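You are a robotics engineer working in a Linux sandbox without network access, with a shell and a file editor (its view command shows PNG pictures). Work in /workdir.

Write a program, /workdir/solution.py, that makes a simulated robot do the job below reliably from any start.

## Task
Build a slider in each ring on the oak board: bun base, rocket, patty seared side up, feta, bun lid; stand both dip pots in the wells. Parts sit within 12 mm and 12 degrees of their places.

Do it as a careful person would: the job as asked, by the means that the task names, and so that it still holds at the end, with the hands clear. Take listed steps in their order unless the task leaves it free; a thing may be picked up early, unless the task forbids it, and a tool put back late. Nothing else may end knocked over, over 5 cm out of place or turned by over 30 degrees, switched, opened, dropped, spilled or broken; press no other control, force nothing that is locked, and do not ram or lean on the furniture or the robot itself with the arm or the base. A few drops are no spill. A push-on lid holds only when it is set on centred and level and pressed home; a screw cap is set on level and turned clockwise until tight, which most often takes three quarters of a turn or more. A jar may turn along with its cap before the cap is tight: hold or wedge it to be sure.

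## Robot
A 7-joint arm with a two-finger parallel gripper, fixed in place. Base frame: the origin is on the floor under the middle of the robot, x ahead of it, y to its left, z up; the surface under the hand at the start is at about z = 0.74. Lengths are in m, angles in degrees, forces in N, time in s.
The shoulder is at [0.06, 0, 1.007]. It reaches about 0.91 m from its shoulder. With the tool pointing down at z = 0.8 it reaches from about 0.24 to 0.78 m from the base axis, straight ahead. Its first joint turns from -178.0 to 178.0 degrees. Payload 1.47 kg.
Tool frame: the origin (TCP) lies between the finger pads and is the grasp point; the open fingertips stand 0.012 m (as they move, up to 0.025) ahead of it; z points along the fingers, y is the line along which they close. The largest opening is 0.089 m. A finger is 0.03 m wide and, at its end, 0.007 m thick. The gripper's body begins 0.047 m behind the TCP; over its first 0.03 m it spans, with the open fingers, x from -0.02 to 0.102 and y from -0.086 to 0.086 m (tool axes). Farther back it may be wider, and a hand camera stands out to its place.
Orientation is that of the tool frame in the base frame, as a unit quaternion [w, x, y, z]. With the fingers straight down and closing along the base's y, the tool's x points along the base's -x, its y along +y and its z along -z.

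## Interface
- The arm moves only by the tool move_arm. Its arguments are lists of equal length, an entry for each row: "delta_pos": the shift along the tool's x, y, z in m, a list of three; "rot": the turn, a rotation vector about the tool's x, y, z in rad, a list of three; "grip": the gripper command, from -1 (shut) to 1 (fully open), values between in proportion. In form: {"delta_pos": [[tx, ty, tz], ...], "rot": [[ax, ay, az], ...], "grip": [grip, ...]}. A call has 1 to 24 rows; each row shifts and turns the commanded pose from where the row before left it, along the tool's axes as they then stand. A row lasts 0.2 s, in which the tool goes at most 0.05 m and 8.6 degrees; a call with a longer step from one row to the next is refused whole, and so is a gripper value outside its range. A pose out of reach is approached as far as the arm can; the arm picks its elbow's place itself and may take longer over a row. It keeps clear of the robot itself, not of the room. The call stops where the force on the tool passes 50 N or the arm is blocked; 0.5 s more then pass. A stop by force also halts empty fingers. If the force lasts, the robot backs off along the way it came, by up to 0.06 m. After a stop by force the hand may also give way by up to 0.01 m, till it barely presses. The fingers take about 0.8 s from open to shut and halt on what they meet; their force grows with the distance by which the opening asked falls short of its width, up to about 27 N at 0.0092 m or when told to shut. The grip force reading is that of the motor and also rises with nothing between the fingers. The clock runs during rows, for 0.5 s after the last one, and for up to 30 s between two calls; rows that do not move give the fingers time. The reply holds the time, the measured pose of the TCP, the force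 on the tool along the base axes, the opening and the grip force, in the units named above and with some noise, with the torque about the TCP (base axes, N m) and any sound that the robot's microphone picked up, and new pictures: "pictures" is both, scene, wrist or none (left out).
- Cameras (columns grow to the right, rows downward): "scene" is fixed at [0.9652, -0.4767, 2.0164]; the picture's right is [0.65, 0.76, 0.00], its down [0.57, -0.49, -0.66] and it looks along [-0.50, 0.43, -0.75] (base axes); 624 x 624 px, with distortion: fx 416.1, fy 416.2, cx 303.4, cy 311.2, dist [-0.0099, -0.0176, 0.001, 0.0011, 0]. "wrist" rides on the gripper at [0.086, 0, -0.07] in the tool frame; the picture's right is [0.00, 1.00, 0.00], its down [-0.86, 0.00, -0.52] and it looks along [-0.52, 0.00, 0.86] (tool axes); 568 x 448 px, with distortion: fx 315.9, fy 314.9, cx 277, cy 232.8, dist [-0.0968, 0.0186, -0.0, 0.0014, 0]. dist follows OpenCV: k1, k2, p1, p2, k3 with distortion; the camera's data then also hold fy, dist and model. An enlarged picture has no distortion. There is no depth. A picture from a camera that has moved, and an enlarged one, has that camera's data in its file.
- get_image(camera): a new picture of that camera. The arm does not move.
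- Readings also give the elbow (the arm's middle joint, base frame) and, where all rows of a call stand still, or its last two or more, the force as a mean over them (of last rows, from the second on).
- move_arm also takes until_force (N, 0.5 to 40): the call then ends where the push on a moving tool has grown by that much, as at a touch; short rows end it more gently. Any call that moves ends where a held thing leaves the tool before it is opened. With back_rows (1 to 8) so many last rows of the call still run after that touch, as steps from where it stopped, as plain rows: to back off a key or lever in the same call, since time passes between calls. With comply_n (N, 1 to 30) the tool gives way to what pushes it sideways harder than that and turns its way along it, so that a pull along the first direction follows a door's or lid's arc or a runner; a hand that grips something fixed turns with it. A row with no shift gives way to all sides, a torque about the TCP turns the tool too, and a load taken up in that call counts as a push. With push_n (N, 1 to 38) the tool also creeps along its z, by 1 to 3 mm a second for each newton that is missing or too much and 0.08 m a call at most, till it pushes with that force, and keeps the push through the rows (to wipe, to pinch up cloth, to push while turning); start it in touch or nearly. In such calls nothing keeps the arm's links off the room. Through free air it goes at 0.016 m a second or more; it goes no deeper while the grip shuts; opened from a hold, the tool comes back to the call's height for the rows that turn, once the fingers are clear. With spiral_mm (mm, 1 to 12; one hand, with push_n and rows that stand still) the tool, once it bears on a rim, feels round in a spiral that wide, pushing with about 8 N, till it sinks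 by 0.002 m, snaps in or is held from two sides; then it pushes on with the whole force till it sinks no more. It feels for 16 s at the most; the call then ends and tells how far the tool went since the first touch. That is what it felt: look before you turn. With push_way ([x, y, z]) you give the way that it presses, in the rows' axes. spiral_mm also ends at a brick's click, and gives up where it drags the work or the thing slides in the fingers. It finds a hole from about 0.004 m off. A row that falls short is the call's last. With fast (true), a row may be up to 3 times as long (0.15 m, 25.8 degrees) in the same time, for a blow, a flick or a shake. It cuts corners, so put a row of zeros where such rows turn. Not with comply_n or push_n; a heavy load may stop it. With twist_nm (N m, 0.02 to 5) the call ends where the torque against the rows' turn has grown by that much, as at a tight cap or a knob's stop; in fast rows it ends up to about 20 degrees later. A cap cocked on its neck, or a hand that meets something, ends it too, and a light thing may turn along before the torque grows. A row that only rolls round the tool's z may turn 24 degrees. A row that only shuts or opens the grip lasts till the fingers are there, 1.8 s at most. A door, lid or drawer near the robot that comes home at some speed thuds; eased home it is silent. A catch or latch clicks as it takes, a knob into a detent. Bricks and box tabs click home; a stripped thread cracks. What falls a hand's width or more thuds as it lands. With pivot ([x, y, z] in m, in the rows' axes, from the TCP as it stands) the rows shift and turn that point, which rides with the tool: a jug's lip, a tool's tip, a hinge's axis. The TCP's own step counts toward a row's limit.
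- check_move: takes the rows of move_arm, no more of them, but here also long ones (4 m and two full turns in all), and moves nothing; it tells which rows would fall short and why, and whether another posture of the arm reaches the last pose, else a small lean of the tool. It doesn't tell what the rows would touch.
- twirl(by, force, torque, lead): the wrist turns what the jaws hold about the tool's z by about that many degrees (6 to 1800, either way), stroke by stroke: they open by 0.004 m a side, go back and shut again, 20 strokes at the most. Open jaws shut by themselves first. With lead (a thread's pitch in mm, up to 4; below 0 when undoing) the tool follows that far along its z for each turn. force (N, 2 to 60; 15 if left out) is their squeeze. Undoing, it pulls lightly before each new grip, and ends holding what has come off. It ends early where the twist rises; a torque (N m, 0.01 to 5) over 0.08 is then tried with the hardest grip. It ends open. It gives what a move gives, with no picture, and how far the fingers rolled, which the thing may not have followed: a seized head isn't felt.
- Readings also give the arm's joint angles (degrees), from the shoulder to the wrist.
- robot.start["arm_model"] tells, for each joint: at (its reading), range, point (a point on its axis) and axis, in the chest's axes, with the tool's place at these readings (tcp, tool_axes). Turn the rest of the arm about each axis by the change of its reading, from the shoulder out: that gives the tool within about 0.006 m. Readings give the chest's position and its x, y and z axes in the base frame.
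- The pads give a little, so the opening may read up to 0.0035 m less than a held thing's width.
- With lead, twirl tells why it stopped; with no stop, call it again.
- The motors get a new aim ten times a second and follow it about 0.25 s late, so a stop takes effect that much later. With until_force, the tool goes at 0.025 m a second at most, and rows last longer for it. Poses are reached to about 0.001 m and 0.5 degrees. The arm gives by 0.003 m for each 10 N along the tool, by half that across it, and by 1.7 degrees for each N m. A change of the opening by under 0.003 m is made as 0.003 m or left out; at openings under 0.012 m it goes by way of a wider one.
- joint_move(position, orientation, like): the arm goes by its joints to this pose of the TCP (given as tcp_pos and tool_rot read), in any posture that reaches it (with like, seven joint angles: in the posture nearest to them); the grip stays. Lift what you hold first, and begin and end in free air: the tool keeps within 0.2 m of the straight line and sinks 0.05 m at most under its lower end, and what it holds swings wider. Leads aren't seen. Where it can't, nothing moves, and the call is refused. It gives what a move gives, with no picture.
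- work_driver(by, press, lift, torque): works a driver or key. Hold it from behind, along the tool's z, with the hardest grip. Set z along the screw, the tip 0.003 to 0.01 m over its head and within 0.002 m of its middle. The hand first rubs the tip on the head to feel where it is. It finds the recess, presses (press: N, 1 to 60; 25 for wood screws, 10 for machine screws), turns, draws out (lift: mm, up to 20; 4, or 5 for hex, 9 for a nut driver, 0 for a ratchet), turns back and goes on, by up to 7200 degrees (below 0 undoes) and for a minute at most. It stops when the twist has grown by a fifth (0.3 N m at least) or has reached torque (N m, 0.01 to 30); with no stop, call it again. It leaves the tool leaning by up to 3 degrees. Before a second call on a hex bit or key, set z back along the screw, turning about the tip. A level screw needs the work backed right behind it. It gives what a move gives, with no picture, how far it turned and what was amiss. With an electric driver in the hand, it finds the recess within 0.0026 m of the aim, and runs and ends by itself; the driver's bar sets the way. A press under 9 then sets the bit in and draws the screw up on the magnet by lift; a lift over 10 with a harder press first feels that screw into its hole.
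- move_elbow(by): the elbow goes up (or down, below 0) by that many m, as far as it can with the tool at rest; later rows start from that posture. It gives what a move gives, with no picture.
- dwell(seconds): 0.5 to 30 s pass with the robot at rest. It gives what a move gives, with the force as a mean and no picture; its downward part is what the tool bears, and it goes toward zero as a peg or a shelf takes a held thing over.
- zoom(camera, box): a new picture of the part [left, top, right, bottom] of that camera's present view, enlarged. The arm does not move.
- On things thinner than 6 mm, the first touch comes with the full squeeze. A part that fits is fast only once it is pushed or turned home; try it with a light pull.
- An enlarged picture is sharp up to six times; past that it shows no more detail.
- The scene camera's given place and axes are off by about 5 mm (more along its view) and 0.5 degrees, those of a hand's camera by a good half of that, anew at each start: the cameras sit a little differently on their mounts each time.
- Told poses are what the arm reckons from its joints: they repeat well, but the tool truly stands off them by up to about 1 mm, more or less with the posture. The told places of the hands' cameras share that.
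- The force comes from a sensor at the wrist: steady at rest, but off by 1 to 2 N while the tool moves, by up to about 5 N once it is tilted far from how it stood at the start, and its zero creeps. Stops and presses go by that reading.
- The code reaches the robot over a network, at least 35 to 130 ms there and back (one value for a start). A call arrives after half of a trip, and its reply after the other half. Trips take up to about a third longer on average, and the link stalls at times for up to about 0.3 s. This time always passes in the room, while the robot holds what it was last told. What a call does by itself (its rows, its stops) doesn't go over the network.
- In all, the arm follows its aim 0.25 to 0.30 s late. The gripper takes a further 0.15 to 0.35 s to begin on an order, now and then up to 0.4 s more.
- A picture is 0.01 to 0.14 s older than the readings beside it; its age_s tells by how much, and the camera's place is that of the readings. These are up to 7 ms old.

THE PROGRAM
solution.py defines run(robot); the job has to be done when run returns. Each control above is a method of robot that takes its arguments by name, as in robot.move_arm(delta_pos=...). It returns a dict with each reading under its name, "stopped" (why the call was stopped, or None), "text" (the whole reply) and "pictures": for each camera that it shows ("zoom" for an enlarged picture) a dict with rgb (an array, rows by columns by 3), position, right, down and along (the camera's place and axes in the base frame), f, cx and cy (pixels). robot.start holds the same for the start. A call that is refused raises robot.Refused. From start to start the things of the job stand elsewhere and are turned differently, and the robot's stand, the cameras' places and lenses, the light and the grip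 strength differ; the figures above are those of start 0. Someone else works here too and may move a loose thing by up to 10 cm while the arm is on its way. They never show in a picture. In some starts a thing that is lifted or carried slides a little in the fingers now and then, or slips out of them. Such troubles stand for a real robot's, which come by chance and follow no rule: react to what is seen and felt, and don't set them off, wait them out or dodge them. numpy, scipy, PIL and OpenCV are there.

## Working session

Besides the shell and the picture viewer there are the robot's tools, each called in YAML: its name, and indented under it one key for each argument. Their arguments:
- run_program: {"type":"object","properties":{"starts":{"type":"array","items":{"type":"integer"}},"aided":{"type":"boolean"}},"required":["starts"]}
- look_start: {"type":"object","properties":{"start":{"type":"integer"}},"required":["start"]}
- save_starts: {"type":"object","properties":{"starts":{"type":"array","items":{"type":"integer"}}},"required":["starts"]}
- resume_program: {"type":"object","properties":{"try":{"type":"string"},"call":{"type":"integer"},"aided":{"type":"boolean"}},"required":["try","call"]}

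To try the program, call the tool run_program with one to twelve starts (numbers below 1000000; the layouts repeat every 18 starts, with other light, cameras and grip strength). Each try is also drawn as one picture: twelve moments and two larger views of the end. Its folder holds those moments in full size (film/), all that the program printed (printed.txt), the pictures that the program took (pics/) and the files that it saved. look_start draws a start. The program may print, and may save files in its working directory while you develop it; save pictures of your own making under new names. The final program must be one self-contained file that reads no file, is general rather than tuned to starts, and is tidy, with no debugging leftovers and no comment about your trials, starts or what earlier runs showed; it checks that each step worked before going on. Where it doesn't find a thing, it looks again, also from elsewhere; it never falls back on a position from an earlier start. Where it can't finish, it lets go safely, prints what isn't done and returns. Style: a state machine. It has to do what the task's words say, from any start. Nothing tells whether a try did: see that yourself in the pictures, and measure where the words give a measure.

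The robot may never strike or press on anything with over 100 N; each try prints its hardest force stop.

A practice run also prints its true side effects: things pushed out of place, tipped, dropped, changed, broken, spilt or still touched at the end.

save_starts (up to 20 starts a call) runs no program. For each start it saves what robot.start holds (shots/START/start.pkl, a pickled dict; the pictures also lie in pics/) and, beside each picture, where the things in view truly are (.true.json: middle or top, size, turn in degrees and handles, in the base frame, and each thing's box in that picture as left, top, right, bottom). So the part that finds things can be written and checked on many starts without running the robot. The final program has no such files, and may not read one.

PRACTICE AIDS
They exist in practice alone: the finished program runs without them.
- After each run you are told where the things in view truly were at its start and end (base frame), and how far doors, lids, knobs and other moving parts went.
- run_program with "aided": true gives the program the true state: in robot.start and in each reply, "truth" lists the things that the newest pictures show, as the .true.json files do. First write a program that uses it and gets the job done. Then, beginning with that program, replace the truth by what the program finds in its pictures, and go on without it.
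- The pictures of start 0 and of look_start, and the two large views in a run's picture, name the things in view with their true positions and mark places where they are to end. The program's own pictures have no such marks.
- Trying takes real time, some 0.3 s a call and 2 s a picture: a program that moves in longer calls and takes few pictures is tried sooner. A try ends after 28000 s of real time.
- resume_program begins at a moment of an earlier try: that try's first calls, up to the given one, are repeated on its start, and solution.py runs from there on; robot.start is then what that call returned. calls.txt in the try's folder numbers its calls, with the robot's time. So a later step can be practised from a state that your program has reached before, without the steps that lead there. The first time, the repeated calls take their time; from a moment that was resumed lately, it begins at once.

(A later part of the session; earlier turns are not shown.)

```bash
cd /workdir && python3 -c "
import cv2,numpy as np
a=cv2.imread('runs/011_start43/a.png')[150:400,150:420];b=cv2.imread('runs/011_start43/b.png')
a=cv2.resize(a,(756,700),interpolation=cv2.INTER_CUBIC);b=cv2.resize(b,(700,700))
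cv2.imwrite('tmp/m1.png',np.hstack([a,b]))"
```

```text
(no output)
```

View /workdir/tmp/m1.png

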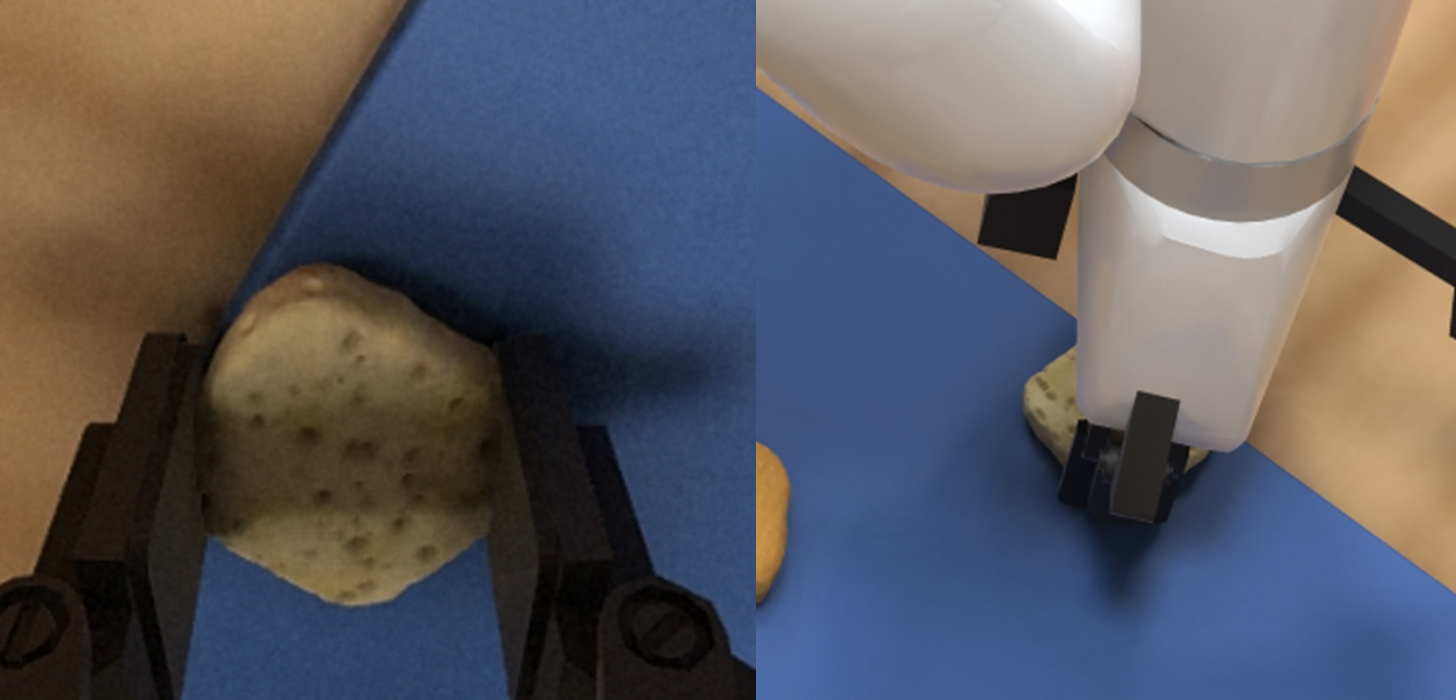

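```bash
cd /workdir && ls && wc -l src/*.py
```

```text
dev
pics
runs
shots
solution.py
src
start0
tmp
  101 src/10_head.py
   88 src/20_geom.py
  130 src/30_view.py
   26 src/35_colour.py
  119 src/40_board.py
  105 src/50_parts.py
  133 src/55_table.py
  158 src/60_plan.py
  101 src/70_arm.py
  344 src/80_job.py
 1305 total
```

```bash
cd /workdir && cat src/10_head.py src/20_geom.py src/30_view.py src/35_colour.py
```

```text
"""Build three sliders in the rings of the oak board and stand both dip pots in its wells.

The hand camera does all the looking. It is calibrated on the board's rings, the table is mapped,
and a state machine then moves one part at a time: look, grip lightly, carry low, measure the part
in the hand, set it down, look again. Lengths are in m, angles in degrees, forces in N.
"""
import copy
from collections import Counter
from dataclasses import dataclass, field, replace
from enum import Enum, auto
from functools import lru_cache

import cv2
import numpy as np
from scipy.optimize import least_squares, linprog
from scipy.spatial.transform import Rotation, Slerp

UP = np.array([0.0, 0.0, 1.0])

# The robot.
SHOULDER = np.array([0.06, 0.0, 1.007])
WRIST_BACK, WRIST_SIDE = 0.247, 0.076       # wrist centre: behind the TCP, beside the tool's axis
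UPPER_ARM, FOREARM = 0.2977, 0.3512
UPPER_ARM_KINK, FOREARM_KINK = np.radians([10.16, 12.75])
FULL_OPENING = 0.089
PAD_HALF = 0.015
HAND_BOXES = (((-0.02, -0.086, -0.077), (0.102, 0.086, -0.041)), ((-0.05, -0.075, -0.17), (0.115, 0.075, -0.077)))
MAX_RANGE = 0.885                           # from the first joint's axis
CAMERA_AT = np.array([0.086, 0.0, -0.07])   # tool frame
CAMERA_ALONG = np.array([-0.518, 0.0, 0.855])
DOWN_LEAN = 31                              # the lean at which the camera looks straight down

# The furniture. Rings and wells are given along and across the board, from its middle.
TABLE_Z = 0.74
MAT_THICK = 0.008
BOARD_THICK = 0.018
BOARD_SIZE = (0.30, 0.17)
RINGS, RING_RADIUS = np.array([[-0.095, 0.035], [0.0, 0.035], [0.095, 0.035]]), 0.0318
WELLS, WELL_RADIUS = np.array([[-0.0475, -0.047], [0.0475, -0.047]]), 0.0213
WELL_DEPTH = 0.009
FOREIGN_HEIGHT, CLOTH_HEIGHT = 0.12, 0.015  # taken for things that are no part of the job

# The way of working.
GOOD_FIT = 0.45                             # of a part's outline, from 0 to 1
HOVER = 0.07                                # the hand looks at a part from this far above its grip
NUDGES = 0.003 * np.array([[0, 0], [1, 0], [-1, 0], [0, 1], [0, -1]])   # for a pot that meets its well's rim
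NEARBY = 0.13                               # what lies this near a part bears on its grip
LOOK_OPENING = 0.014                        # nearly shut fingers hide the least
SWEEPS = (((56, 28, 0, -28, -56), (-50, 0, 50)),    # bearings of the far and the near overviews,
          ((70, 42, 14, -14, -42, -70), (-66, -22, 22, 66)))    # and others for a second look
MAP_BOX = (0.0, 1.10, -0.80, 0.80)          # x from, x to, y from, y to

WOOD, OAK, BLUE, YELLOW, CRUMB, CRUST, GREEN, SEARED, WHITE, GREY, CLOTH, PAINT, OTHER = range(13)
GROUND = (WOOD, OAK, BLUE, YELLOW)

# Paleness, redness and brightness against the table's wood, then the spread of paleness and of
# redness, and the spread of brightness downward (shadows) and upward.
PALETTE = {
    WOOD: (0.00, 0.00, 0.00, 0.075, 0.03, 0.45, 0.2),
    OAK: (0.00, 0.08, -0.25, 0.09, 0.03, 0.5, 0.2),
    BLUE: (0.92, -0.22, -0.27, 0.12, 0.06, 0.6, 0.2),
    YELLOW: (-0.52, -0.28, 0.20, 0.10, 0.04, 0.6, 0.2),
    CRUMB: (0.14, -0.13, 0.33, 0.06, 0.03, 0.5, 0.2),
    CRUST: (-0.30, -0.04, 0.00, 0.06, 0.035, 0.5, 0.2),
    GREEN: (-0.30, -0.56, -0.45, 0.15, 0.08, 0.8, 0.25),
    SEARED: (-0.11, 0.28, -1.00, 0.13, 0.08, 0.7, 0.2),
    WHITE: (0.33, -0.09, 0.40, 0.05, 0.035, 0.4, 0.3),
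    GREY: (0.36, -0.09, -0.60, 0.08, 0.04, 0.9, 0.3),
    CLOTH: (-0.24, 0.17, -0.25, 0.07, 0.04, 0.25, 0.2),
    PAINT: (0.25, -0.60, -0.50, 0.10, 0.10, 0.6, 0.4),
}


@dataclass(frozen=True)
class Kind:
    name: str
    radius: float
    height: float
    foot_radius: float
    colours: tuple          # its own colour, then what glare or shade make of it
    outline: tuple          # heights and radii of the circles that bound what shows in that colour
    rough: float            # how far its edge strays from these circles
    first_ask: float        # the opening that is asked for first
    stiffness: float        # grip force for each m by which the opening is asked closer
    squeeze: tuple = (2.0, 5.3)     # least and most grip force: food keeps a dent from 7 N on
    tip_gap: float = 0.002          # from its underside up to the fingertips
    leeway: float = 0.006           # farther from its place than this, it is set again
    play: float = 0.009             # slid farther than this in the fingers, it is gripped again


BASE = Kind("bun base", 0.027, 0.016, 0.024, (CRUMB, WHITE), ((0.011, 0.0268), (0.014, 0.0268)), 0.003, 0.045, 500)
ROCKET = Kind("rocket", 0.025, 0.010, 0.025, (GREEN, PAINT), ((0.001, 0.0225), (0.006, 0.0225)), 0.004, 0.0455, 1100,
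              tip_gap=0.0015, leeway=0.007)
PATTY = Kind("patty", 0.026, 0.018, 0.024, (SEARED,), ((0.013, 0.023), (0.016, 0.023)), 0.003, 0.044, 600)
FETA = Kind("feta", 0.022, 0.011, 0.021, (WHITE,), ((0.006, 0.0217), (0.010, 0.0217)), 0.001, 0.0415, 2000,
            tip_gap=0.0015)
LID = Kind("bun lid", 0.027, 0.022, 0.024, (CRUST,), ((0.007, 0.026), (0.013, 0.026), (0.019, 0.021)), 0.003, 0.045, 500)
POT = Kind("dip pot", 0.025, 0.036, 0.0185, (WHITE, CRUMB), ((0.030, 0.022),), 0.001, 0.046, 2500,
           squeeze=(6.0, 14.0), tip_gap=0.018, leeway=0.004, play=0.003)
POT_MOUTH = (0.036, 0.0236)                 # height and radius
LAYERS = (BASE, ROCKET, PATTY, FETA, LID)


# ---------------------------------------------------------------------------------------- geometry

def unit(v):
    return v / np.linalg.norm(v, axis=-1, keepdims=True)


def wrap(angle, period=360.0):
    return (angle + period / 2) % period - period / 2


def turn(axis, angle):
    return Rotation.from_euler(axis, angle, degrees=True).as_matrix()


def turn2(angle):
    return turn("z", angle)[:2, :2]


def heading(v):
    return float(np.degrees(np.arctan2(v[1], v[0])))


def azimuth(p):
    return heading(np.asarray(p)[:2] - SHOULDER[:2])


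def apart(p, q):
    """Horizontal distance."""
    return float(np.hypot(p[0] - q[0], p[1] - q[1]))


def circle(count):
    angles = np.arange(count) * 2 * np.pi / count
    return np.stack([np.cos(angles), np.sin(angles)], -1)


def at_height(xy, z):
    xy = np.asarray(xy, float)[..., :2]
    return np.concatenate([xy, np.broadcast_to(z, xy.shape[:-1])[..., None]], -1)


def tilt_of(normal):
    return float(np.degrees(np.arccos(np.clip(normal[2], -1, 1))))


def frame_on(normal):
    """The least rotation that takes the vertical to this normal."""
    axis = np.cross(UP, normal)
    if np.linalg.norm(axis) < 1e-9:
        return np.eye(3)
    return Rotation.from_rotvec(unit(axis) * np.radians(tilt_of(normal))).as_matrix()


def angle_between(first, second):
    """The angle of the turn from one set of axes to another."""
    return float(np.degrees(np.arccos(np.clip((np.trace(first.T @ second) - 1) / 2, -1, 1))))


def tool_rotation(yaw, lean=0.0):
    """Fingers down, the camera's side towards yaw, the fingers swung towards that side by lean."""
    return turn("z", yaw) @ turn("y", -lean) @ np.diag([1.0, -1.0, -1.0])


def tip_ahead(opening):
    """How far the fingertips stand ahead of the TCP; they move on an arc."""
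    return float(np.sqrt(0.055 ** 2 - (opening / 2 - 0.009) ** 2) - 0.0297)


def finger_boxes(opening):
    """Boxes (low corner, high corner) in the tool frame that enclose both fingers."""
    tip, boxes = tip_ahead(opening), []
    for start, end, half, thick in ((0.0, 0.018, 0.015, 0.007), (0.018, 0.040, 0.016, 0.015),
                                    (0.040, 0.075, 0.018, 0.030)):
        for inner, outer in ((opening / 2, opening / 2 + thick), (-opening / 2 - thick, -opening / 2)):
            boxes.append((np.array([-half, inner, tip - end]), np.array([half, outer, tip - start])))
    return boxes


def box_points(low, high, spacing):
    """Points on the faces of a box."""
    ticks = [np.linspace(a, b, max(2, int(np.ceil((b - a) / spacing)) + 1)) for a, b in zip(low, high)]
    points = np.stack(np.meshgrid(*ticks), -1).reshape(-1, 3)
    return points[(np.isclose(points, low) | np.isclose(points, high)).any(1)]


SPOKES = circle(48)


# ---------------------------------------------------------------------------------------- pictures

class Grid:
    """A square raster on a level plane; rows run along x, columns along y."""

    def __init__(self, box, cell):
        self.cell = cell
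        self.origin = np.array([box[0], box[2]])
        self.shape = (int(round((box[1] - box[0]) / cell)), int(round((box[3] - box[2]) / cell)))

    def points(self):
        return self.place(np.stack(np.indices(self.shape), -1))

    def place(self, index):
        return self.origin + np.asarray(index) * self.cell

    def read(self, raster, xy):
        index = np.rint((xy[..., :2] - self.origin) / self.cell).astype(int)
        return raster[index[..., 0].clip(0, self.shape[0] - 1), index[..., 1].clip(0, self.shape[1] - 1)]


def sample(image, pixels, outside=0):
    """Bilinear values of an image at a two-dimensional array of pixel places."""
    return cv2.remap(image, pixels.astype(np.float32), None, cv2.INTER_LINEAR,
                     borderMode=cv2.BORDER_CONSTANT, borderValue=outside)


def disc(radius):
    size = 2 * int(round(radius)) + 1
    return cv2.getStructuringElement(cv2.MORPH_ELLIPSE, (size, size))


def opened(mask, radius):
    """The mask without its specks and thin lines."""
    return cv2.morphologyEx(mask.astype(np.uint8), cv2.MORPH_OPEN, disc(radius))


def peaks(score, floor, radius):
    """Indices of the local maxima above floor, the best first, at least radius apart."""
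    window = np.ones((int(radius) | 1,) * 2, np.uint8)
    found = np.argwhere((score >= cv2.dilate(score, window)) & (score > floor))
    kept = []
    for index in sorted(found, key=lambda i: -score[tuple(i)]):
        if all(np.linalg.norm(index - other) >= radius for other in kept):
            kept.append(index)
    return kept


class View:
    """A picture of the hand camera with the camera's pose; mount corrects the pose that was told."""

    def __init__(self, picture, tool, opening, mount):
        self.rgb = np.asarray(picture["rgb"])
        self.tool, self.opening = tool, opening
        self.told_place = np.asarray(picture["position"], float)
        self.told_axes = Rotation.from_matrix(
            np.stack([picture["right"], picture["down"], picture["along"]], 1)).as_matrix()
        self.matrix = np.array([[picture["f"], 0, picture["cx"]],
                                [0, picture.get("fy", picture["f"]), picture["cy"]], [0, 0, 1]], float)
        self.dist = np.asarray(picture.get("dist", np.zeros(5)), float)
        self.grey = np.log(self.rgb.astype(np.float32).mean(2) + 6)
        self.labels = None
        self.remount(mount)

    def aim(self, mount):
        self.place = self.told_place + self.told_axes @ mount[:3]
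        self.axes = self.told_axes @ Rotation.from_rotvec(mount[3:]).as_matrix()

    def remount(self, mount):
        """Take up a mount correction and mark the pixels that the fingers do not hide."""
        self.aim(mount)
        self.clear = np.pad(np.ones(np.subtract(self.grey.shape, 6), np.float32), 3)
        position, rotation = self.tool
        fingers = [position + box_points(low, high, 0.01) @ rotation.T for low, high in finger_boxes(self.opening)]
        self.clear = self.behind(fingers, 4 if mount.any() else 16).clear

    def shadow(self, points, margin):
        """The pixels that a convex body covers."""
        covered = np.zeros(self.grey.shape, np.uint8)
        pixels = self.project(points)
        pixels = pixels[np.abs(pixels).max(1) < 2000]
        if len(pixels) > 2:
            cv2.fillConvexPoly(covered, cv2.convexHull(np.rint(pixels).astype(np.int32)), 1)
        return cv2.dilate(covered, disc(margin)) > 0

    def behind(self, bodies, margin=2):
        """This view with all that these bodies hide marked as unseen."""
        view = copy.copy(self)
        for points in bodies:
            view.clear = view.clear * ~self.shadow(points, margin)
        return view

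    def apart_from(self, parts):
        """This view with the colours that these parts account for wiped out."""
        view = copy.copy(self)
        for part in parts:
            own = self.shadow(part.body(0.005), 1) & np.isin(self.labels, part.kind.colours)
            view.labels = np.where(own, OTHER, view.labels).astype(np.uint8)
        return view

    def mask(self, colours):
        return np.isin(np.arange(OTHER + 1), colours).astype(np.float32)[self.labels]

    def project(self, points):
        local = (points - self.place) @ self.axes
        depth = np.maximum(local[..., 2], 1e-3)
        x, y = local[..., 0] / depth, local[..., 1] / depth
        k1, k2, p1, p2, k3 = self.dist
        r2 = x * x + y * y
        gain = 1 + r2 * (k1 + r2 * (k2 + r2 * k3))
        bent = np.stack([x * gain + 2 * p1 * x * y + p2 * (r2 + 2 * x * x),
                         y * gain + p1 * (r2 + 2 * y * y) + 2 * p2 * x * y], -1)
        pixels = bent * np.diag(self.matrix)[:2] + self.matrix[:2, 2]
        return np.where((r2 < 4)[..., None], pixels, -1e4)

    def sights(self, pixels):
        """Directions through pixels in the camera's own axes."""
        flat = cv2.undistortPointsIter(np.asarray(pixels, float).reshape(-1, 1, 2), self.matrix, self.dist,
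                                       None, None, (cv2.TERM_CRITERIA_COUNT, 15, 0))
        return at_height(flat.reshape(-1, 2), 1.0)

    def on_plane(self, sights, z):
        rays = sights @ self.axes.T
        return (self.place + rays * ((z - self.place[2]) / rays[:, 2])[:, None])[:, :2]

    def sees(self, points):
        """The share of these points that lie in the open part of the picture."""
        return float(sample(self.clear, self.project(points).reshape(1, -1, 2)).mean())


def shades(rgb):
    """Paleness, redness and brightness on a log scale, where light and exposure only shift them."""
    level = np.log(cv2.GaussianBlur(rgb.astype(np.float32), (0, 0), 0.8) + 6)
    red, blue = level[..., 0] - level[..., 1], level[..., 2] - level[..., 1]
    return np.stack([0.93 * blue - 0.37 * red, 0.93 * red + 0.37 * blue, level[..., 1]], -1)


def wood_shade(views):
    """The table's shade, which fills most of an overview and stands for the light's colour."""
    seen = np.concatenate([shades(view.rgb)[view.clear > 0.5] for view in views])
    return np.median(seen[(np.abs(seen[:, 0] + 0.55) < 0.35) & (seen[:, 1] > -0.1) & (seen[:, 2] > 4)], 0)


def label_colours(view, wood):
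    """Give each pixel of the view the likeliest colour of the palette."""
    shade = shades(view.rgb) - wood
    table = np.array(list(PALETTE.values()), np.float32)[:, :, None, None]
    cost = ((shade[..., 0] - table[:, 0]) / table[:, 3]) ** 2 + ((shade[..., 1] - table[:, 1]) / table[:, 4]) ** 2
    light = shade[..., 2] - table[:, 2]
    ground = [light[colour][(cost[colour] < 3) & (view.clear > 0.5)] for colour in GROUND]
    light -= np.percentile(np.concatenate(ground + [[0.0]]), 55)
    cost += (light / np.where(light < 0, table[:, 5], table[:, 6])) ** 2
    labels = (cost + 2 * np.log(table[:, 3] * table[:, 4])).argmin(0)
    view.labels = np.where(cost.min(0) < 25, labels, OTHER).astype(np.uint8)
```

```bash
cd /workdir && cat src/70_arm.py src/60_plan.py
```

```text
# ---------------------------------------------------------------------------------------- the arm

class Arm:
    """The robot's controls in terms of poses in the base frame. A move tells whether it got through."""

    def __init__(self, robot):
        self.robot, self.ask = robot, FULL_OPENING
        self.note(robot.start)

    def note(self, reply):
        w, x, y, z = reply["tool_rot"]
        self.pose = np.array(reply["tcp_pos"], float), Rotation.from_quat([x, y, z, w]).as_matrix()
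        self.opening, self.squeeze, self.joints = reply["width"], reply["gripper_force"], reply["joint angles"]
        return not reply["stopped"]

    def rows(self, poses, **guard):
        """Go through the poses, a row for each."""
        poses = list(poses)
        while poses:
            (position, rotation), shifts, turns = self.pose, [], []
            while poses and len(shifts) < 24:
                shift = (poses[0][0] - position) @ rotation
                spin = Rotation.from_matrix(rotation.T @ poses[0][1]).as_rotvec()
                share = 1 / max(1.0, np.linalg.norm(shift) / 0.048, np.linalg.norm(spin) / 0.14)
                position = position + rotation @ (share * shift)
                rotation = rotation @ Rotation.from_rotvec(share * spin).as_matrix()
                shifts.append((share * shift).tolist())
                turns.append((share * spin).tolist())
                if share == 1:
                    poses.pop(0)
            grip = [float(np.clip(2 * self.ask / FULL_OPENING - 1, -1, 1))] * len(shifts)
            if not self.note(self.robot.move_arm(delta_pos=shifts, rot=turns, grip=grip, **guard)):
                return False
        return True

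    def glide(self, poses, step=0.045, **guard):
        """Follow a path of poses, easing in and out, with rows of at most this length."""
        poses = [self.pose] + list(poses)
        lengths = [max(np.linalg.norm(b[0] - a[0]) / step, angle_between(a[1], b[1]) / 7.5, 1e-6)
                   for a, b in zip(poses, poses[1:])]
        knots = np.concatenate([[0], np.cumsum(lengths)]) / sum(lengths)
        s = np.linspace(0, 1, int(1.5 * sum(lengths)) + 3)[1:]
        marks = np.clip(3 * s ** 2 - 2 * s ** 3, 0, knots[-1])
        positions = np.stack([np.interp(marks, knots, column) for column in np.array([p for p, _ in poses]).T], 1)
        rotations = Slerp(knots, Rotation.from_matrix([r for _, r in poses]))(marks).as_matrix()
        return self.rows(list(zip(positions, rotations)) + [poses[-1]], **guard)

    def feel(self, pose, step, force):
        """Go straight to the pose in even rows and stop at a touch."""
        count = max(1, int(np.ceil(np.linalg.norm(pose[0] - self.pose[0]) / step)))
        line = np.linspace(self.pose[0], pose[0], count + 1)[1:]
        return self.rows([(position, pose[1]) for position in line], until_force=force)

    def rise_to(self, z):
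        return self.pose[0][2] >= z or self.glide([raised(self.pose, z - self.pose[0][2])])

    def jump(self, pose):
        """Go by the joints, high above the table, into the usual posture."""
        x, y, z, w = Rotation.from_matrix(pose[1]).as_quat().tolist()
        try:
            return self.note(self.robot.joint_move(position=pose[0].tolist(), orientation=[w, x, y, z],
                                                   like=posture(pose)[0].tolist()))
        except self.robot.Refused:
            return self.glide(sweep(self.pose, pose))

    def open_to(self, opening):
        self.ask = opening
        return self.rows([self.pose])

    def grip_force(self):
        """The grip force, steadied over a few readings."""
        readings = [self.squeeze]
        for _ in range(2):
            self.note(self.robot.dwell(seconds=0.5))
            readings.append(self.squeeze)
        return float(np.median(readings))

    def close_on(self, kind):
        """Close until the force is right for this kind. The fingers only take steps of over 3 mm."""
        least, most = kind.squeeze
        ask = kind.first_ask
        for _ in range(4):
            self.open_to(ask)
            force = self.grip_force()
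            if least <= force <= most:
                return True
            ask -= np.clip(((least + most) / 2 - force) / kind.stiffness, -0.004, 0.004)
            if ask < kind.first_ask - 0.008:
                break
            if self.ask - ask < 0.0033:
                self.open_to(max(ask, self.ask) + 0.004)
        return False

    def holds(self):
        """Whether something still keeps the fingers apart."""
        return self.squeeze > 1.5 or self.grip_force() > 0.7

    def picture(self, mount):
        return View(self.robot.get_image(camera="wrist")["pictures"]["wrist"], self.pose, self.opening, mount)


# ---------------------------------------------------------------------------------------- planning
# A pose of the tool is a pair: the TCP's position and the tool's axes.

def raised(pose, by):
    return pose[0] + by * UP, pose[1]


def posture(pose):
    """The joint angles that reach a pose with the elbow up, and the span from shoulder to wrist."""
    position, rotation = pose
    along = rotation[:, 2]
    flange = position - WRIST_BACK * along - SHOULDER
    forearm = unit(at_height(flange, 0.0))
    for _ in range(4):
        side = unit(forearm - along * (forearm @ along))
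        wrist = flange - WRIST_SIDE * side
        span, out, swing = np.linalg.norm(wrist), np.hypot(*wrist[:2]), np.arctan2(wrist[1], wrist[0])
        corner = np.arccos(np.clip((UPPER_ARM ** 2 + span ** 2 - FOREARM ** 2) / (2 * UPPER_ARM * span), -1, 1))
        upper = np.arctan2(out, wrist[2]) - corner
        pitch = np.arctan2(out - UPPER_ARM * np.sin(upper), UPPER_ARM * np.cos(upper) - wrist[2]) - FOREARM_KINK
        forearm = np.array([np.sin(pitch) * np.cos(swing), np.sin(pitch) * np.sin(swing), -np.cos(pitch)])
    across, hinge = np.array([-np.sin(swing), np.cos(swing), 0.0]), np.cross(forearm, along)
    shoulder = upper - UPPER_ARM_KINK
    return np.degrees([swing, shoulder, 0.0, np.pi - pitch - shoulder,
                       np.arctan2(np.cross(across, hinge) @ forearm, across @ hinge), np.arccos(forearm @ along),
                       np.arctan2(-side @ rotation[:, 1], side @ rotation[:, 0])]), span


def strain(pose):
    """A cost that grows as the arm nears its full stretch, its joints' limits or a straight wrist."""
    (swing, _, _, elbow, roll, bend, spin), span = posture(pose)
    if span > 0.645 or elbow > 180 or bend < 12 or max(abs(roll), abs(spin)) > 160 or abs(swing) > 120:
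        return np.inf
    near = np.maximum([(span - 0.615) / 0.015, (32 - bend) / 8, (elbow - 165) / 8], 0)
    return float(near @ near + (spin / 90) ** 2 + (roll / 70) ** 2)


def look_pose(point, distance, yaw, lean):
    """A pose that centres the point in the picture, as near to this yaw and lean as is easy."""
    options = []
    for other_yaw in yaw + np.array([0, -20, 20, -40, 40]):
        for other_lean in range(0, 42, 5):
            rotation = tool_rotation(other_yaw, other_lean)
            pose = point - rotation @ (CAMERA_AT + distance * CAMERA_ALONG), rotation
            options.append((strain(pose) + abs(other_yaw - yaw) / 10 + abs(other_lean - lean) / 5, pose))
    return min(options, key=lambda option: option[0])[1]


@lru_cache
def hand_points(*openings):
    """Points on the hand in the tool frame, with the fingers at each of these openings."""
    fingers = [box_points(low, high, 0.008) for opening in openings for low, high in finger_boxes(opening)]
    return np.vstack(fingers + [box_points(low, high, 0.02) for low, high in HAND_BOXES])


def make_hold(kind, lean):
    """A part in the tool frame, gripped with the fingers leaning against it by this angle."""
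    axes = tool_rotation(0, lean).T
    behind = np.clip(0.25 * kind.height / np.tan(np.radians(max(lean, 1))), 0.005, PAD_HALF * np.cos(np.radians(lean)))
    lowest_corner = np.array([-PAD_HALF, 0.0, tip_ahead(kind.first_ask)])
    return Part(kind, lowest_corner - axes @ [-behind, 0.0, kind.tip_gap], axes)


def holding_pose(hold, part, yaw):
    """The pose of the tool at which a held part is where this one is."""
    rotation = part.axes @ turn("z", yaw) @ hold.axes.T
    return part.foot - rotation @ hold.foot, rotation


def hand_poses(table, hold, part, others, opening, most_lift):
    """Costs and poses of the hand round a part, for each yaw at which there is room for it."""
    others = [other for other in others if apart(other.foot, part.foot) < 0.2]
    points = hand_points(part.kind.first_ask, (part.kind.first_ask + opening) / 2, opening)
    for yaw in azimuth(part.foot) + np.arange(-150, 151, 10):
        pose = holding_pose(hold, part, yaw)
        cost = max(strain(pose), strain(raised(pose, HOVER)))
        if np.isfinite(cost):
            at = pose[0] + points @ pose[1].T
            lift, graze = (max(0.0, (table.heights(at, others, margin) + 0.001 - at[:, 2]).max())
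                           for margin in (0.003, 0.010))
            foreign = (table.grid.read(table.foreign, at) > at[:, 2]).mean()
            if lift <= most_lift:
                cost += 1500 * lift + 200 * min(graze, 0.012) + 60 * foreign + 4 * (foreign > 0)
                yield cost, raised(pose, lift)


def plan_release(table, hold, goal, others, near):
    """The cost and the pose of the best way to set a held part down at its goal, or None."""
    options = [(cost + 0.5 * angle_between(pose[1], near) / 90, pose) for cost, pose in
               hand_poses(table, hold, goal, others, release_opening(goal.kind), 0.002)]
    return min(options, key=lambda option: option[0], default=None)


def release_opening(kind):
    return 2 * kind.radius + 0.010


def plan_grip(table, part, goal, near=None):
    """The cost, pose and opening of the best grip that also allows to set the part down, or None."""
    kind, options = part.kind, []
    others = [other for other in table.loose + table.placed() if other is not part]
    slope = max((table.rest(kind, part.foot[:2], margin).axes[:, 2] for margin in (-0.005, 0.0, 0.005)), key=tilt_of)
    for lean in (0, 10, 20, 27, 34, 41, 48):
        if options and lean / 8 > min(option[0] for option in options):
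            break
        hold = make_hold(kind, lean)
        release = plan_release(table, hold, goal, others, tool_rotation(azimuth(goal.foot), lean))
        for room, penalty in ((0.012, 0.0), (0.006, 1.5)) if release else ():
            opening = 2 * (kind.radius + room)
            for cost, pose in hand_poses(table, hold, part, others, opening, 0.35 * kind.height):
                cost += penalty + lean / 8 + release[0] / 2 + 15 * abs(pose[1][:2, 1] @ slope[:2])
                options.append((cost + (angle_between(pose[1], near) / 15 if near is not None else 0), pose, opening))
    return min(options, key=lambda option: option[0], default=None)


def sweep(start, end, early=0.0, late=0.0):
    """Poses on a line that is pulled aside early and late; the wrist turns the way round that it can go."""
    s = np.linspace(0, 1, 41)[:, None]
    positions = (1 - s) * start[0] + s * end[0] + 3 * s * (1 - s) * ((1 - s) * early + s * late)
    ends = []
    for position, rotation in (start, end):
        yaw = heading((frame_on(-rotation[:, 2]).T @ rotation)[:, 0])
        ends.append([wrap(yaw - azimuth(position)), *Rotation.from_matrix(tool_rotation(yaw).T @ rotation).as_rotvec()])
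    return [(position, tool_rotation(azimuth(position) + yaw) @ Rotation.from_rotvec(tip).as_matrix())
            for position, (yaw, *tip) in zip(positions, (1 - s) * ends[0] + s * ends[1])]


def plan_route(table, start, end, others, opening, hold=None):
    """Poses from start to end that clear everything. A held part flies low, and round things if it can."""
    points, gap, options = hand_points(opening)[::3], 0.02, []
    if hold:
        points, gap = np.vstack([points, hold.body(), hold.foot]), 0.015
    floor = table.level + (0.045 if hold and hold.kind is not POT else 0.0)
    way = end[0] - start[0]
    aside, arrivals = np.cross(way, UP) / 2, at_height(circle(8), 0.0) * min(np.linalg.norm(way), 0.25)
    pulls = [(side * aside, side * aside) for side in (0, -1, 1)]
    if hold:
        pulls += [(side * aside, way / 3 + arrival) for side in (0, -1.5, 1.5) for arrival in arrivals]
    for early, late in pulls:
        poses = sweep(start, end, early, late)
        positions, rotations = (np.array(column) for column in zip(*poses))
        at = positions[:, None] + points @ rotations.transpose(0, 2, 1)
        tops = np.maximum(table.heights(at, others, 0.010), table.grid.read(table.foreign, at))
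        z = positions[:, 2] + (np.maximum(tops + gap, floor) - at[..., 2]).max(1)
        z = z if hold else np.maximum(z, positions[:, 2])
        z[[0, -1]] = np.maximum(z[[0, -1]], positions[[0, -1], 2])
        steps = np.linalg.norm(np.diff(positions[:, :2], axis=0, prepend=positions[:1, :2]), axis=1)
        along = np.cumsum(steps + 0.0005)
        z = (z - 0.8 * np.maximum(np.abs(along[:, None] - along) - 0.015, 0)).max(1)
        poses = list(zip(at_height(positions, z), rotations))
        cost = steps.sum() + 5 * steps @ (z - positions[:, 2]) + 0.03 * min(max(map(strain, poses[3:-1:3])), 300)
        if hold:
            over = table.heights(at[:, -1], others, hold.kind.radius) > table.heights(at[:, -1], [], hold.kind.radius)
            cost += steps @ (4 * over + 20 * ~table.grid.read(table.surface, at[:, -1]))
        options.append((cost, poses + [end]))
    return min(options, key=lambda option: option[0])[1]
```

```bash
cd /workdir && cat src/80_job.py
```

```text
# ---------------------------------------------------------------------------------------- the job

class State(Enum):
    SURVEY = auto()     # map the table from above and take stock of the seats
    CHOOSE = auto()     # pick the next part and its seat
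    APPROACH = auto()   # hover over the part and look again
    GRIP = auto()
    CARRY = auto()
    AIM = auto()        # measure the part in the hand and check its seat
    SET_DOWN = auto()
    CHECK = auto()      # see that the part sits in its place
    RECOVER = auto()    # after a slip or a knock: let go and get clear
    REVIEW = auto()     # look over the finished board
    END = auto()


class Job:
    def __init__(self, robot):
        self.arm = Arm(robot)
        self.seats = ([Seat(f"ring {n}", ring, LAYERS) for n, ring in enumerate(RINGS, 1)]
                      + [Seat(f"well {n}", well, (POT,), WELL_DEPTH) for n, well in enumerate(WELLS, 1)])
        self.mount, self.wood = np.zeros(6), None
        self.board = self.table = None
        self.part = self.seat = self.goal = self.grip = self.hold = self.release = None
        self.stale = False      # the map is known to be out of date
        self.tries = Counter()

    def run(self):
        state = State.SURVEY
        while state is not State.END:
            state = self.step(state)
        self.finish()

    def step(self, state):
        self.tries[state] += 1
        if not self.hold and (self.tries[State.SURVEY] > 25 or self.tries[State.APPROACH] > 90):
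            return State.END
        return getattr(self, "do_" + state.name.lower())()

    def finish(self):
        self.rise()
        self.arm.open_to(FULL_OPENING)
        self.arm.jump(self.overview(0))
        undone = [f"{seat.name} lacks " + ", ".join(kind.name for kind in seat.missing())
                  for seat in self.seats if seat.missing()]
        print("Not done: " + "; ".join(undone) + "." if undone else "All three sliders and both pots are in place.")

    # -- looking and moving

    def level(self):
        return self.board.top - BOARD_THICK if self.board else TABLE_Z

    def look(self):
        view = self.arm.picture(self.mount)
        if self.wood is not None:
            label_colours(view, self.wood)
        return view

    def look_from(self, pose):
        self.rise()
        self.arm.jump(pose)
        return self.look()

    def overview(self, swing, reach=0.5, distance=0.5, lean=DOWN_LEAN):
        return look_pose(at_height(SHOULDER[:2] + turn2(swing) @ [reach, 0], self.level()), distance, swing, lean)

    def board_view(self, distance, turned, lean=DOWN_LEAN):
        middle = at_height(self.board.middle, self.board.top)
        return self.look_from(look_pose(middle, distance, azimuth(middle) + turned, lean))

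    def stock_view(self):
        """A view of all the seats: the board lies across the picture, above the fingers."""
        yaw = azimuth(self.board.middle) + wrap(self.board.yaw + 90 - azimuth(self.board.middle), 180)
        point = at_height(self.board.middle - turn2(yaw) @ [0.055, 0], self.board.top)
        return self.look_from(look_pose(point, 0.36, yaw, DOWN_LEAN))

    def rise(self):
        return self.arm.rise_to(self.level() + 0.18)

    def others(self):
        return [part for part in self.table.loose + self.table.placed() if part is not self.part]

    def travel(self, pose):
        """Take the empty hand to a pose over the table, by way of the usual posture if the elbow has strayed."""
        if abs(self.arm.joints[2]) > 35:
            self.rise()
            self.arm.jump(self.overview(azimuth(self.arm.pose[0]), 0.5, 0.33))
        parts = self.table.loose + self.table.placed()
        return self.arm.glide(plan_route(self.table, self.arm.pose, pose, parts, FULL_OPENING))

    # -- finding the board and taking stock

    def set_up(self, views):
        """Calibrate the camera on the board's rings and feel how high the board is."""
        views += [self.board_view(*how) for how in ((0.30, -85), (0.25, 0, 0), (0.30, 85))]
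        fit = calibrate(views, self.board, self.mount, 0.005, 0.005)
        if not fit:
            return False
        self.board = fit[1]
        for view in views:
            view.remount(fit[0])
        self.table = Table(views, self.board, self.seats)
        spot = max(self.board.place(RINGS[[1, 0, 2]]), key=lambda xy: min(
            [apart(xy, part.foot) for part in self.table.loose] + [0.08]))
        touch = at_height(spot, self.board.top + tip_ahead(LOOK_OPENING)), tool_rotation(azimuth(spot))
        self.travel(raised(touch, HOVER))
        views.append(self.look())
        if self.arm.feel(raised(touch, 0.008), 0.005, 4.0) and not self.arm.feel(raised(touch, -0.008), 0.0007, 2.5):
            felt = self.arm.pose[0][2] - tip_ahead(self.arm.opening)
            fit = calibrate(views, replace(self.board, top=felt), self.mount, 0.005, 0.00002) or fit
        self.mount, self.board = fit
        for view in views:
            view.remount(self.mount)
        return True

    def refind_board(self, views, found):
        """Follow the board if it has been moved, with all that stands on it."""
        fit = calibrate(views, replace(found, top=self.board.top), self.mount, 0.00002, 0.00002)
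        old, new = self.board, fit[1] if fit else found
        new.yaw = old.yaw + wrap(new.yaw - old.yaw, 180)
        if max(map(apart, old.place(RINGS), new.place(RINGS))) > (0.003 if fit else 0.012):
            self.board = new
            for part in self.table.placed():
                part.foot[:2] = new.place((part.foot[:2] - old.middle) @ turn2(old.yaw))
        for view in views:
            view.remount(self.mount)

    def shows(self, view, seat, count):
        """Whether the seat has on top the colour that goes with this number of layers."""
        top = seat.pose(self.board, max(count - 1, 0))
        height, colours = (top.kind.outline[-1][0], top.kind.colours) if count else (0.0, (OAK, WOOD))
        pixels = view.project(top.point(at_height(circle(16)[:, None] * [[0.005], [0.010], [0.015]], height)))
        clear = sample(view.clear, pixels)
        return (sample(view.mask(with_shade(colours)), pixels) * clear).sum() > 0.65 * max(clear.sum(), 6)

    def note_top(self, view, seat, layer):
        """Enter this layer in the seat's record if the view shows it in its place; strike it if beside it."""
        goal = seat.pose(self.board, layer)
        part, fit = fit_part([view], goal, close_edge, 0.020)
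        lenient = layer < len(seat.parts) or self.tries[seat, layer] >= 3
        if fit > GOOD_FIT:
            seat.parts[layer:] = [part] if apart(part.foot, goal.foot) < goal.kind.leeway + 0.003 * lenient else []

    def take_stock(self, view):
        """Count each seat's layers by the colour on top. A top that is out of place counts as loose."""
        for seat in self.seats:
            counts = range(min(len(seat.parts) + 1, len(seat.wanted)), -1, -1)
            count = next((count for count in counts if self.shows(view, seat, count)), len(seat.parts))
            del seat.parts[count:]
            if count:
                self.note_top(view, seat, count - 1)

    # -- the states

    def do_survey(self):
        self.rise()
        self.arm.open_to(LOOK_OPENING)
        again = self.tries["in vain"]
        side = 1 if azimuth(self.arm.pose[0]) > 0 else -1
        outer, inner = SWEEPS[again % 2]
        far = [self.look_from(self.overview(side * swing)) for swing in outer]
        views = far + [self.look_from(self.overview(side * swing, 0.21, 0.46, 0)) for swing in inner]
        if self.table is None:
            self.wood = wood_shade(far)
            for view in views:
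                label_colours(view, self.wood)
        found = find_board(views, self.level() + BOARD_THICK)
        if found and self.table:
            self.refind_board(views, found)
            views.append(self.stock_view())
            self.take_stock(views[-1])
        elif found:
            self.board = found
            found = self.set_up(views)
        if not found:
            self.tries["in vain"] += 1
            return State.SURVEY if again < 3 else State.END
        self.table, self.stale = Table(views, self.board, self.seats), False
        return State.CHOOSE

    def do_choose(self):
        if self.stale:
            return State.SURVEY
        open_seats = [seat for seat in self.seats if seat.missing()]
        if not open_seats:
            return State.REVIEW
        for kind in LAYERS + (POT,):
            seats = [seat for seat in open_seats if seat.missing()[0] is kind and self.tries[seat, len(seat.parts)] < 7]
            if seats and self.assign(kind, seats):
                return State.APPROACH
            if seats and self.tries["no", kind] < 3:
                self.tries.update(["in vain", ("no", kind)])
                return State.SURVEY
        return State.END

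    def assign(self, kind, seats):
        """Choose a part that can be gripped and a seat for it; what lies in the seat's way is moved first."""
        goals = {seat: seat.pose(self.board, len(seat.parts)) for seat in seats}
        parts = [part for part in self.table.loose if part.kind is kind and self.tries[self.place_key(part)] < 6]
        for part in sorted(parts, key=lambda part: (self.tries[self.place_key(part)], apart(part.foot, self.board.middle))):
            nearest, *_, farthest = sorted(seats * 2, key=lambda seat: apart(goals[seat].foot, part.foot))
            self.seat = nearest if self.board.covers(part.foot) else farthest
            self.part, self.goal = part, goals[self.seat]
            for other in self.table.loose:
                if other is not part and apart(other.foot, self.goal.foot) < other.kind.radius + kind.radius + 0.012:
                    self.part, self.seat = other, None
            if self.plan():
                return True
        return False

    @staticmethod
    def place_key(part):
        return part.kind, *np.round(part.foot[:2] / 0.04)

    def plan(self, near=None):
        """Plan the grip. A pot that may stand askew is first set down on level ground."""
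        if self.part.kind is POT and self.table.rest(POT, self.part.foot[:2], 0.008).tilt() > 2:
            self.seat = None
        if self.seat is None:
            self.goal = self.table.free_spot(self.part)
        self.grip = plan_grip(self.table, self.part, self.goal, near)
        return self.grip is not None

    def do_approach(self):
        _, pose, self.arm.ask = self.grip
        if not self.travel(raised(pose, HOVER)):
            return State.RECOVER
        place = self.place_key(self.part)
        as_mapped = self.table.refresh(self.look(), self.part)
        self.tries[place] += 1
        self.stale = self.part not in self.table.loose or not as_mapped and self.tries[place] == 1
        return State.GRIP if not self.stale and self.plan(near=pose[1]) else State.CHOOSE

    def do_grip(self):
        _, pose, self.arm.ask = self.grip
        over = raised(pose, self.part.kind.height - self.part.kind.tip_gap + 0.012)
        if not self.arm.glide(sweep(self.arm.pose, raised(pose, HOVER - 0.01))[1:] + [over], 0.03):
            return State.RECOVER
        if not self.arm.feel(pose, 0.004, 3.5):
            if self.arm.pose[0][2] > pose[0][2] + 0.004:
                return State.RECOVER
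            self.arm.glide([raised(self.arm.pose, 0.002)])
        else:
            self.arm.rows([pose])
        if not self.arm.close_on(self.part.kind):
            return State.RECOVER
        position, rotation = self.arm.pose
        axes = self.part.axes @ turn("z", heading(self.part.axes.T @ rotation[:, 0]))
        self.hold = Part(self.part.kind, (self.part.foot - position) @ rotation * [1, 0, 1], rotation.T @ axes)
        self.table.loose.remove(self.part)
        return State.CARRY if self.arm.glide([raised(self.arm.pose, 0.02)], 0.015) else State.RECOVER

    def do_carry(self):
        release = plan_release(self.table, self.hold, self.goal, self.others(), self.arm.pose[1])
        if release is None or not self.arm.holds():
            return State.RECOVER
        self.release = release[1]
        over = raised(self.release, 0.045 + self.seat.depth if self.seat else 0.02)
        route = plan_route(self.table, self.arm.pose, over, self.others(), self.arm.opening, self.hold)
        if not (self.arm.glide(route, 0.035) and self.arm.holds()):
            return State.RECOVER
        return State.AIM if self.seat else State.SET_DOWN

    def held(self):
        position, rotation = self.arm.pose
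        return Part(self.hold.kind, position + rotation @ self.hold.foot, rotation @ self.hold.axes)

    def do_aim(self):
        view, held = self.look(), self.held()
        seen, fit = fit_part([view], held, close_edge, 0.016)
        slid = fit > 0.3 and abs((seen.foot - held.foot) @ held.axes[:, 0]) > held.kind.play
        self.stale = not self.seat_in_place(view.behind([held.body(0.003), seen.body(0.003)]))
        doubts = "doubts", self.seat, len(self.seat.parts)
        if (slid or self.stale) and self.tries[doubts] < 2:
            self.tries[doubts] += 1
            return self.set_aside()
        return State.SET_DOWN

    def seat_in_place(self, view):
        """Whether the ring, the well or the top of the stack shows where it is expected."""
        if self.seat.parts:
            below = self.seat.parts[-1]
            spokes, offsets, _ = colour_edge(view, below, 0.012, with_shade(below.kind.colours))
            return (np.abs(offsets) < 0.007).sum() >= 7 and self.shows(view, self.seat, len(self.seat.parts))
        trace = well_rim if self.seat.depth else ring_line
        spokes, offsets = trace(view, self.goal.foot[:2], self.board.top, 0.005)
        shift, misfit = fit_shift(spokes, offsets, 0.0005)
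        return (np.abs(misfit) < 0.001).sum() >= 10 and np.linalg.norm(shift) < 0.004

    def set_aside(self):
        self.seat, self.goal = None, self.table.free_spot(self.held())
        return State.CARRY

    def do_set_down(self):
        kind, depth = self.hold.kind, self.seat.depth if self.seat else 0.0
        position, rotation = self.release
        for nudge in at_height(NUDGES, 0.0) @ turn("z", heading(rotation[:, 0])).T:
            pose = position + nudge, rotation
            if self.arm.feel(raised(pose, depth + (0.004 if depth else 0.014)), 0.004, 3.0) or depth:
                self.arm.feel(raised(pose, -0.002), 0.001, 2.0)
            if not depth or self.arm.pose[0][2] < position[2] + 0.6 * depth:
                break
            self.arm.glide([raised(self.arm.pose, 0.004)])
        else:
            return State.RECOVER
        self.arm.open_to(release_opening(kind))
        self.hold = None
        self.arm.ask = 2 * kind.radius + 0.014
        return State.CHECK if self.arm.glide([raised(self.arm.pose, HOVER)], 0.03) else State.RECOVER

    def do_check(self):
        view = self.look()
        if self.seat is None:
            self.table.loose.append(self.goal)
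            self.stale |= not self.table.refresh(view, self.goal)
            return State.CHOOSE
        layer = len(self.seat.parts)
        self.tries[self.seat, layer] += 1
        self.note_top(view, self.seat, layer)
        self.stale |= len(self.seat.parts) == layer
        return State.CHOOSE

    def do_recover(self):
        self.stale = True
        if self.hold and self.arm.holds():
            self.tries["knocks"] += 1
            if self.tries["knocks"] < 6:
                return self.set_aside()
            self.arm.feel(raised(self.arm.pose, -0.15), 0.002, 2.5)
        self.hold = None
        self.arm.open_to(max(self.arm.ask, release_opening(self.part.kind)))
        return State.SURVEY

    def do_review(self):
        self.rise()
        self.arm.open_to(LOOK_OPENING)
        self.take_stock(self.stock_view())
        return State.SURVEY if any(seat.missing() for seat in self.seats) else State.END


def run(robot):
    Job(robot).run()
```

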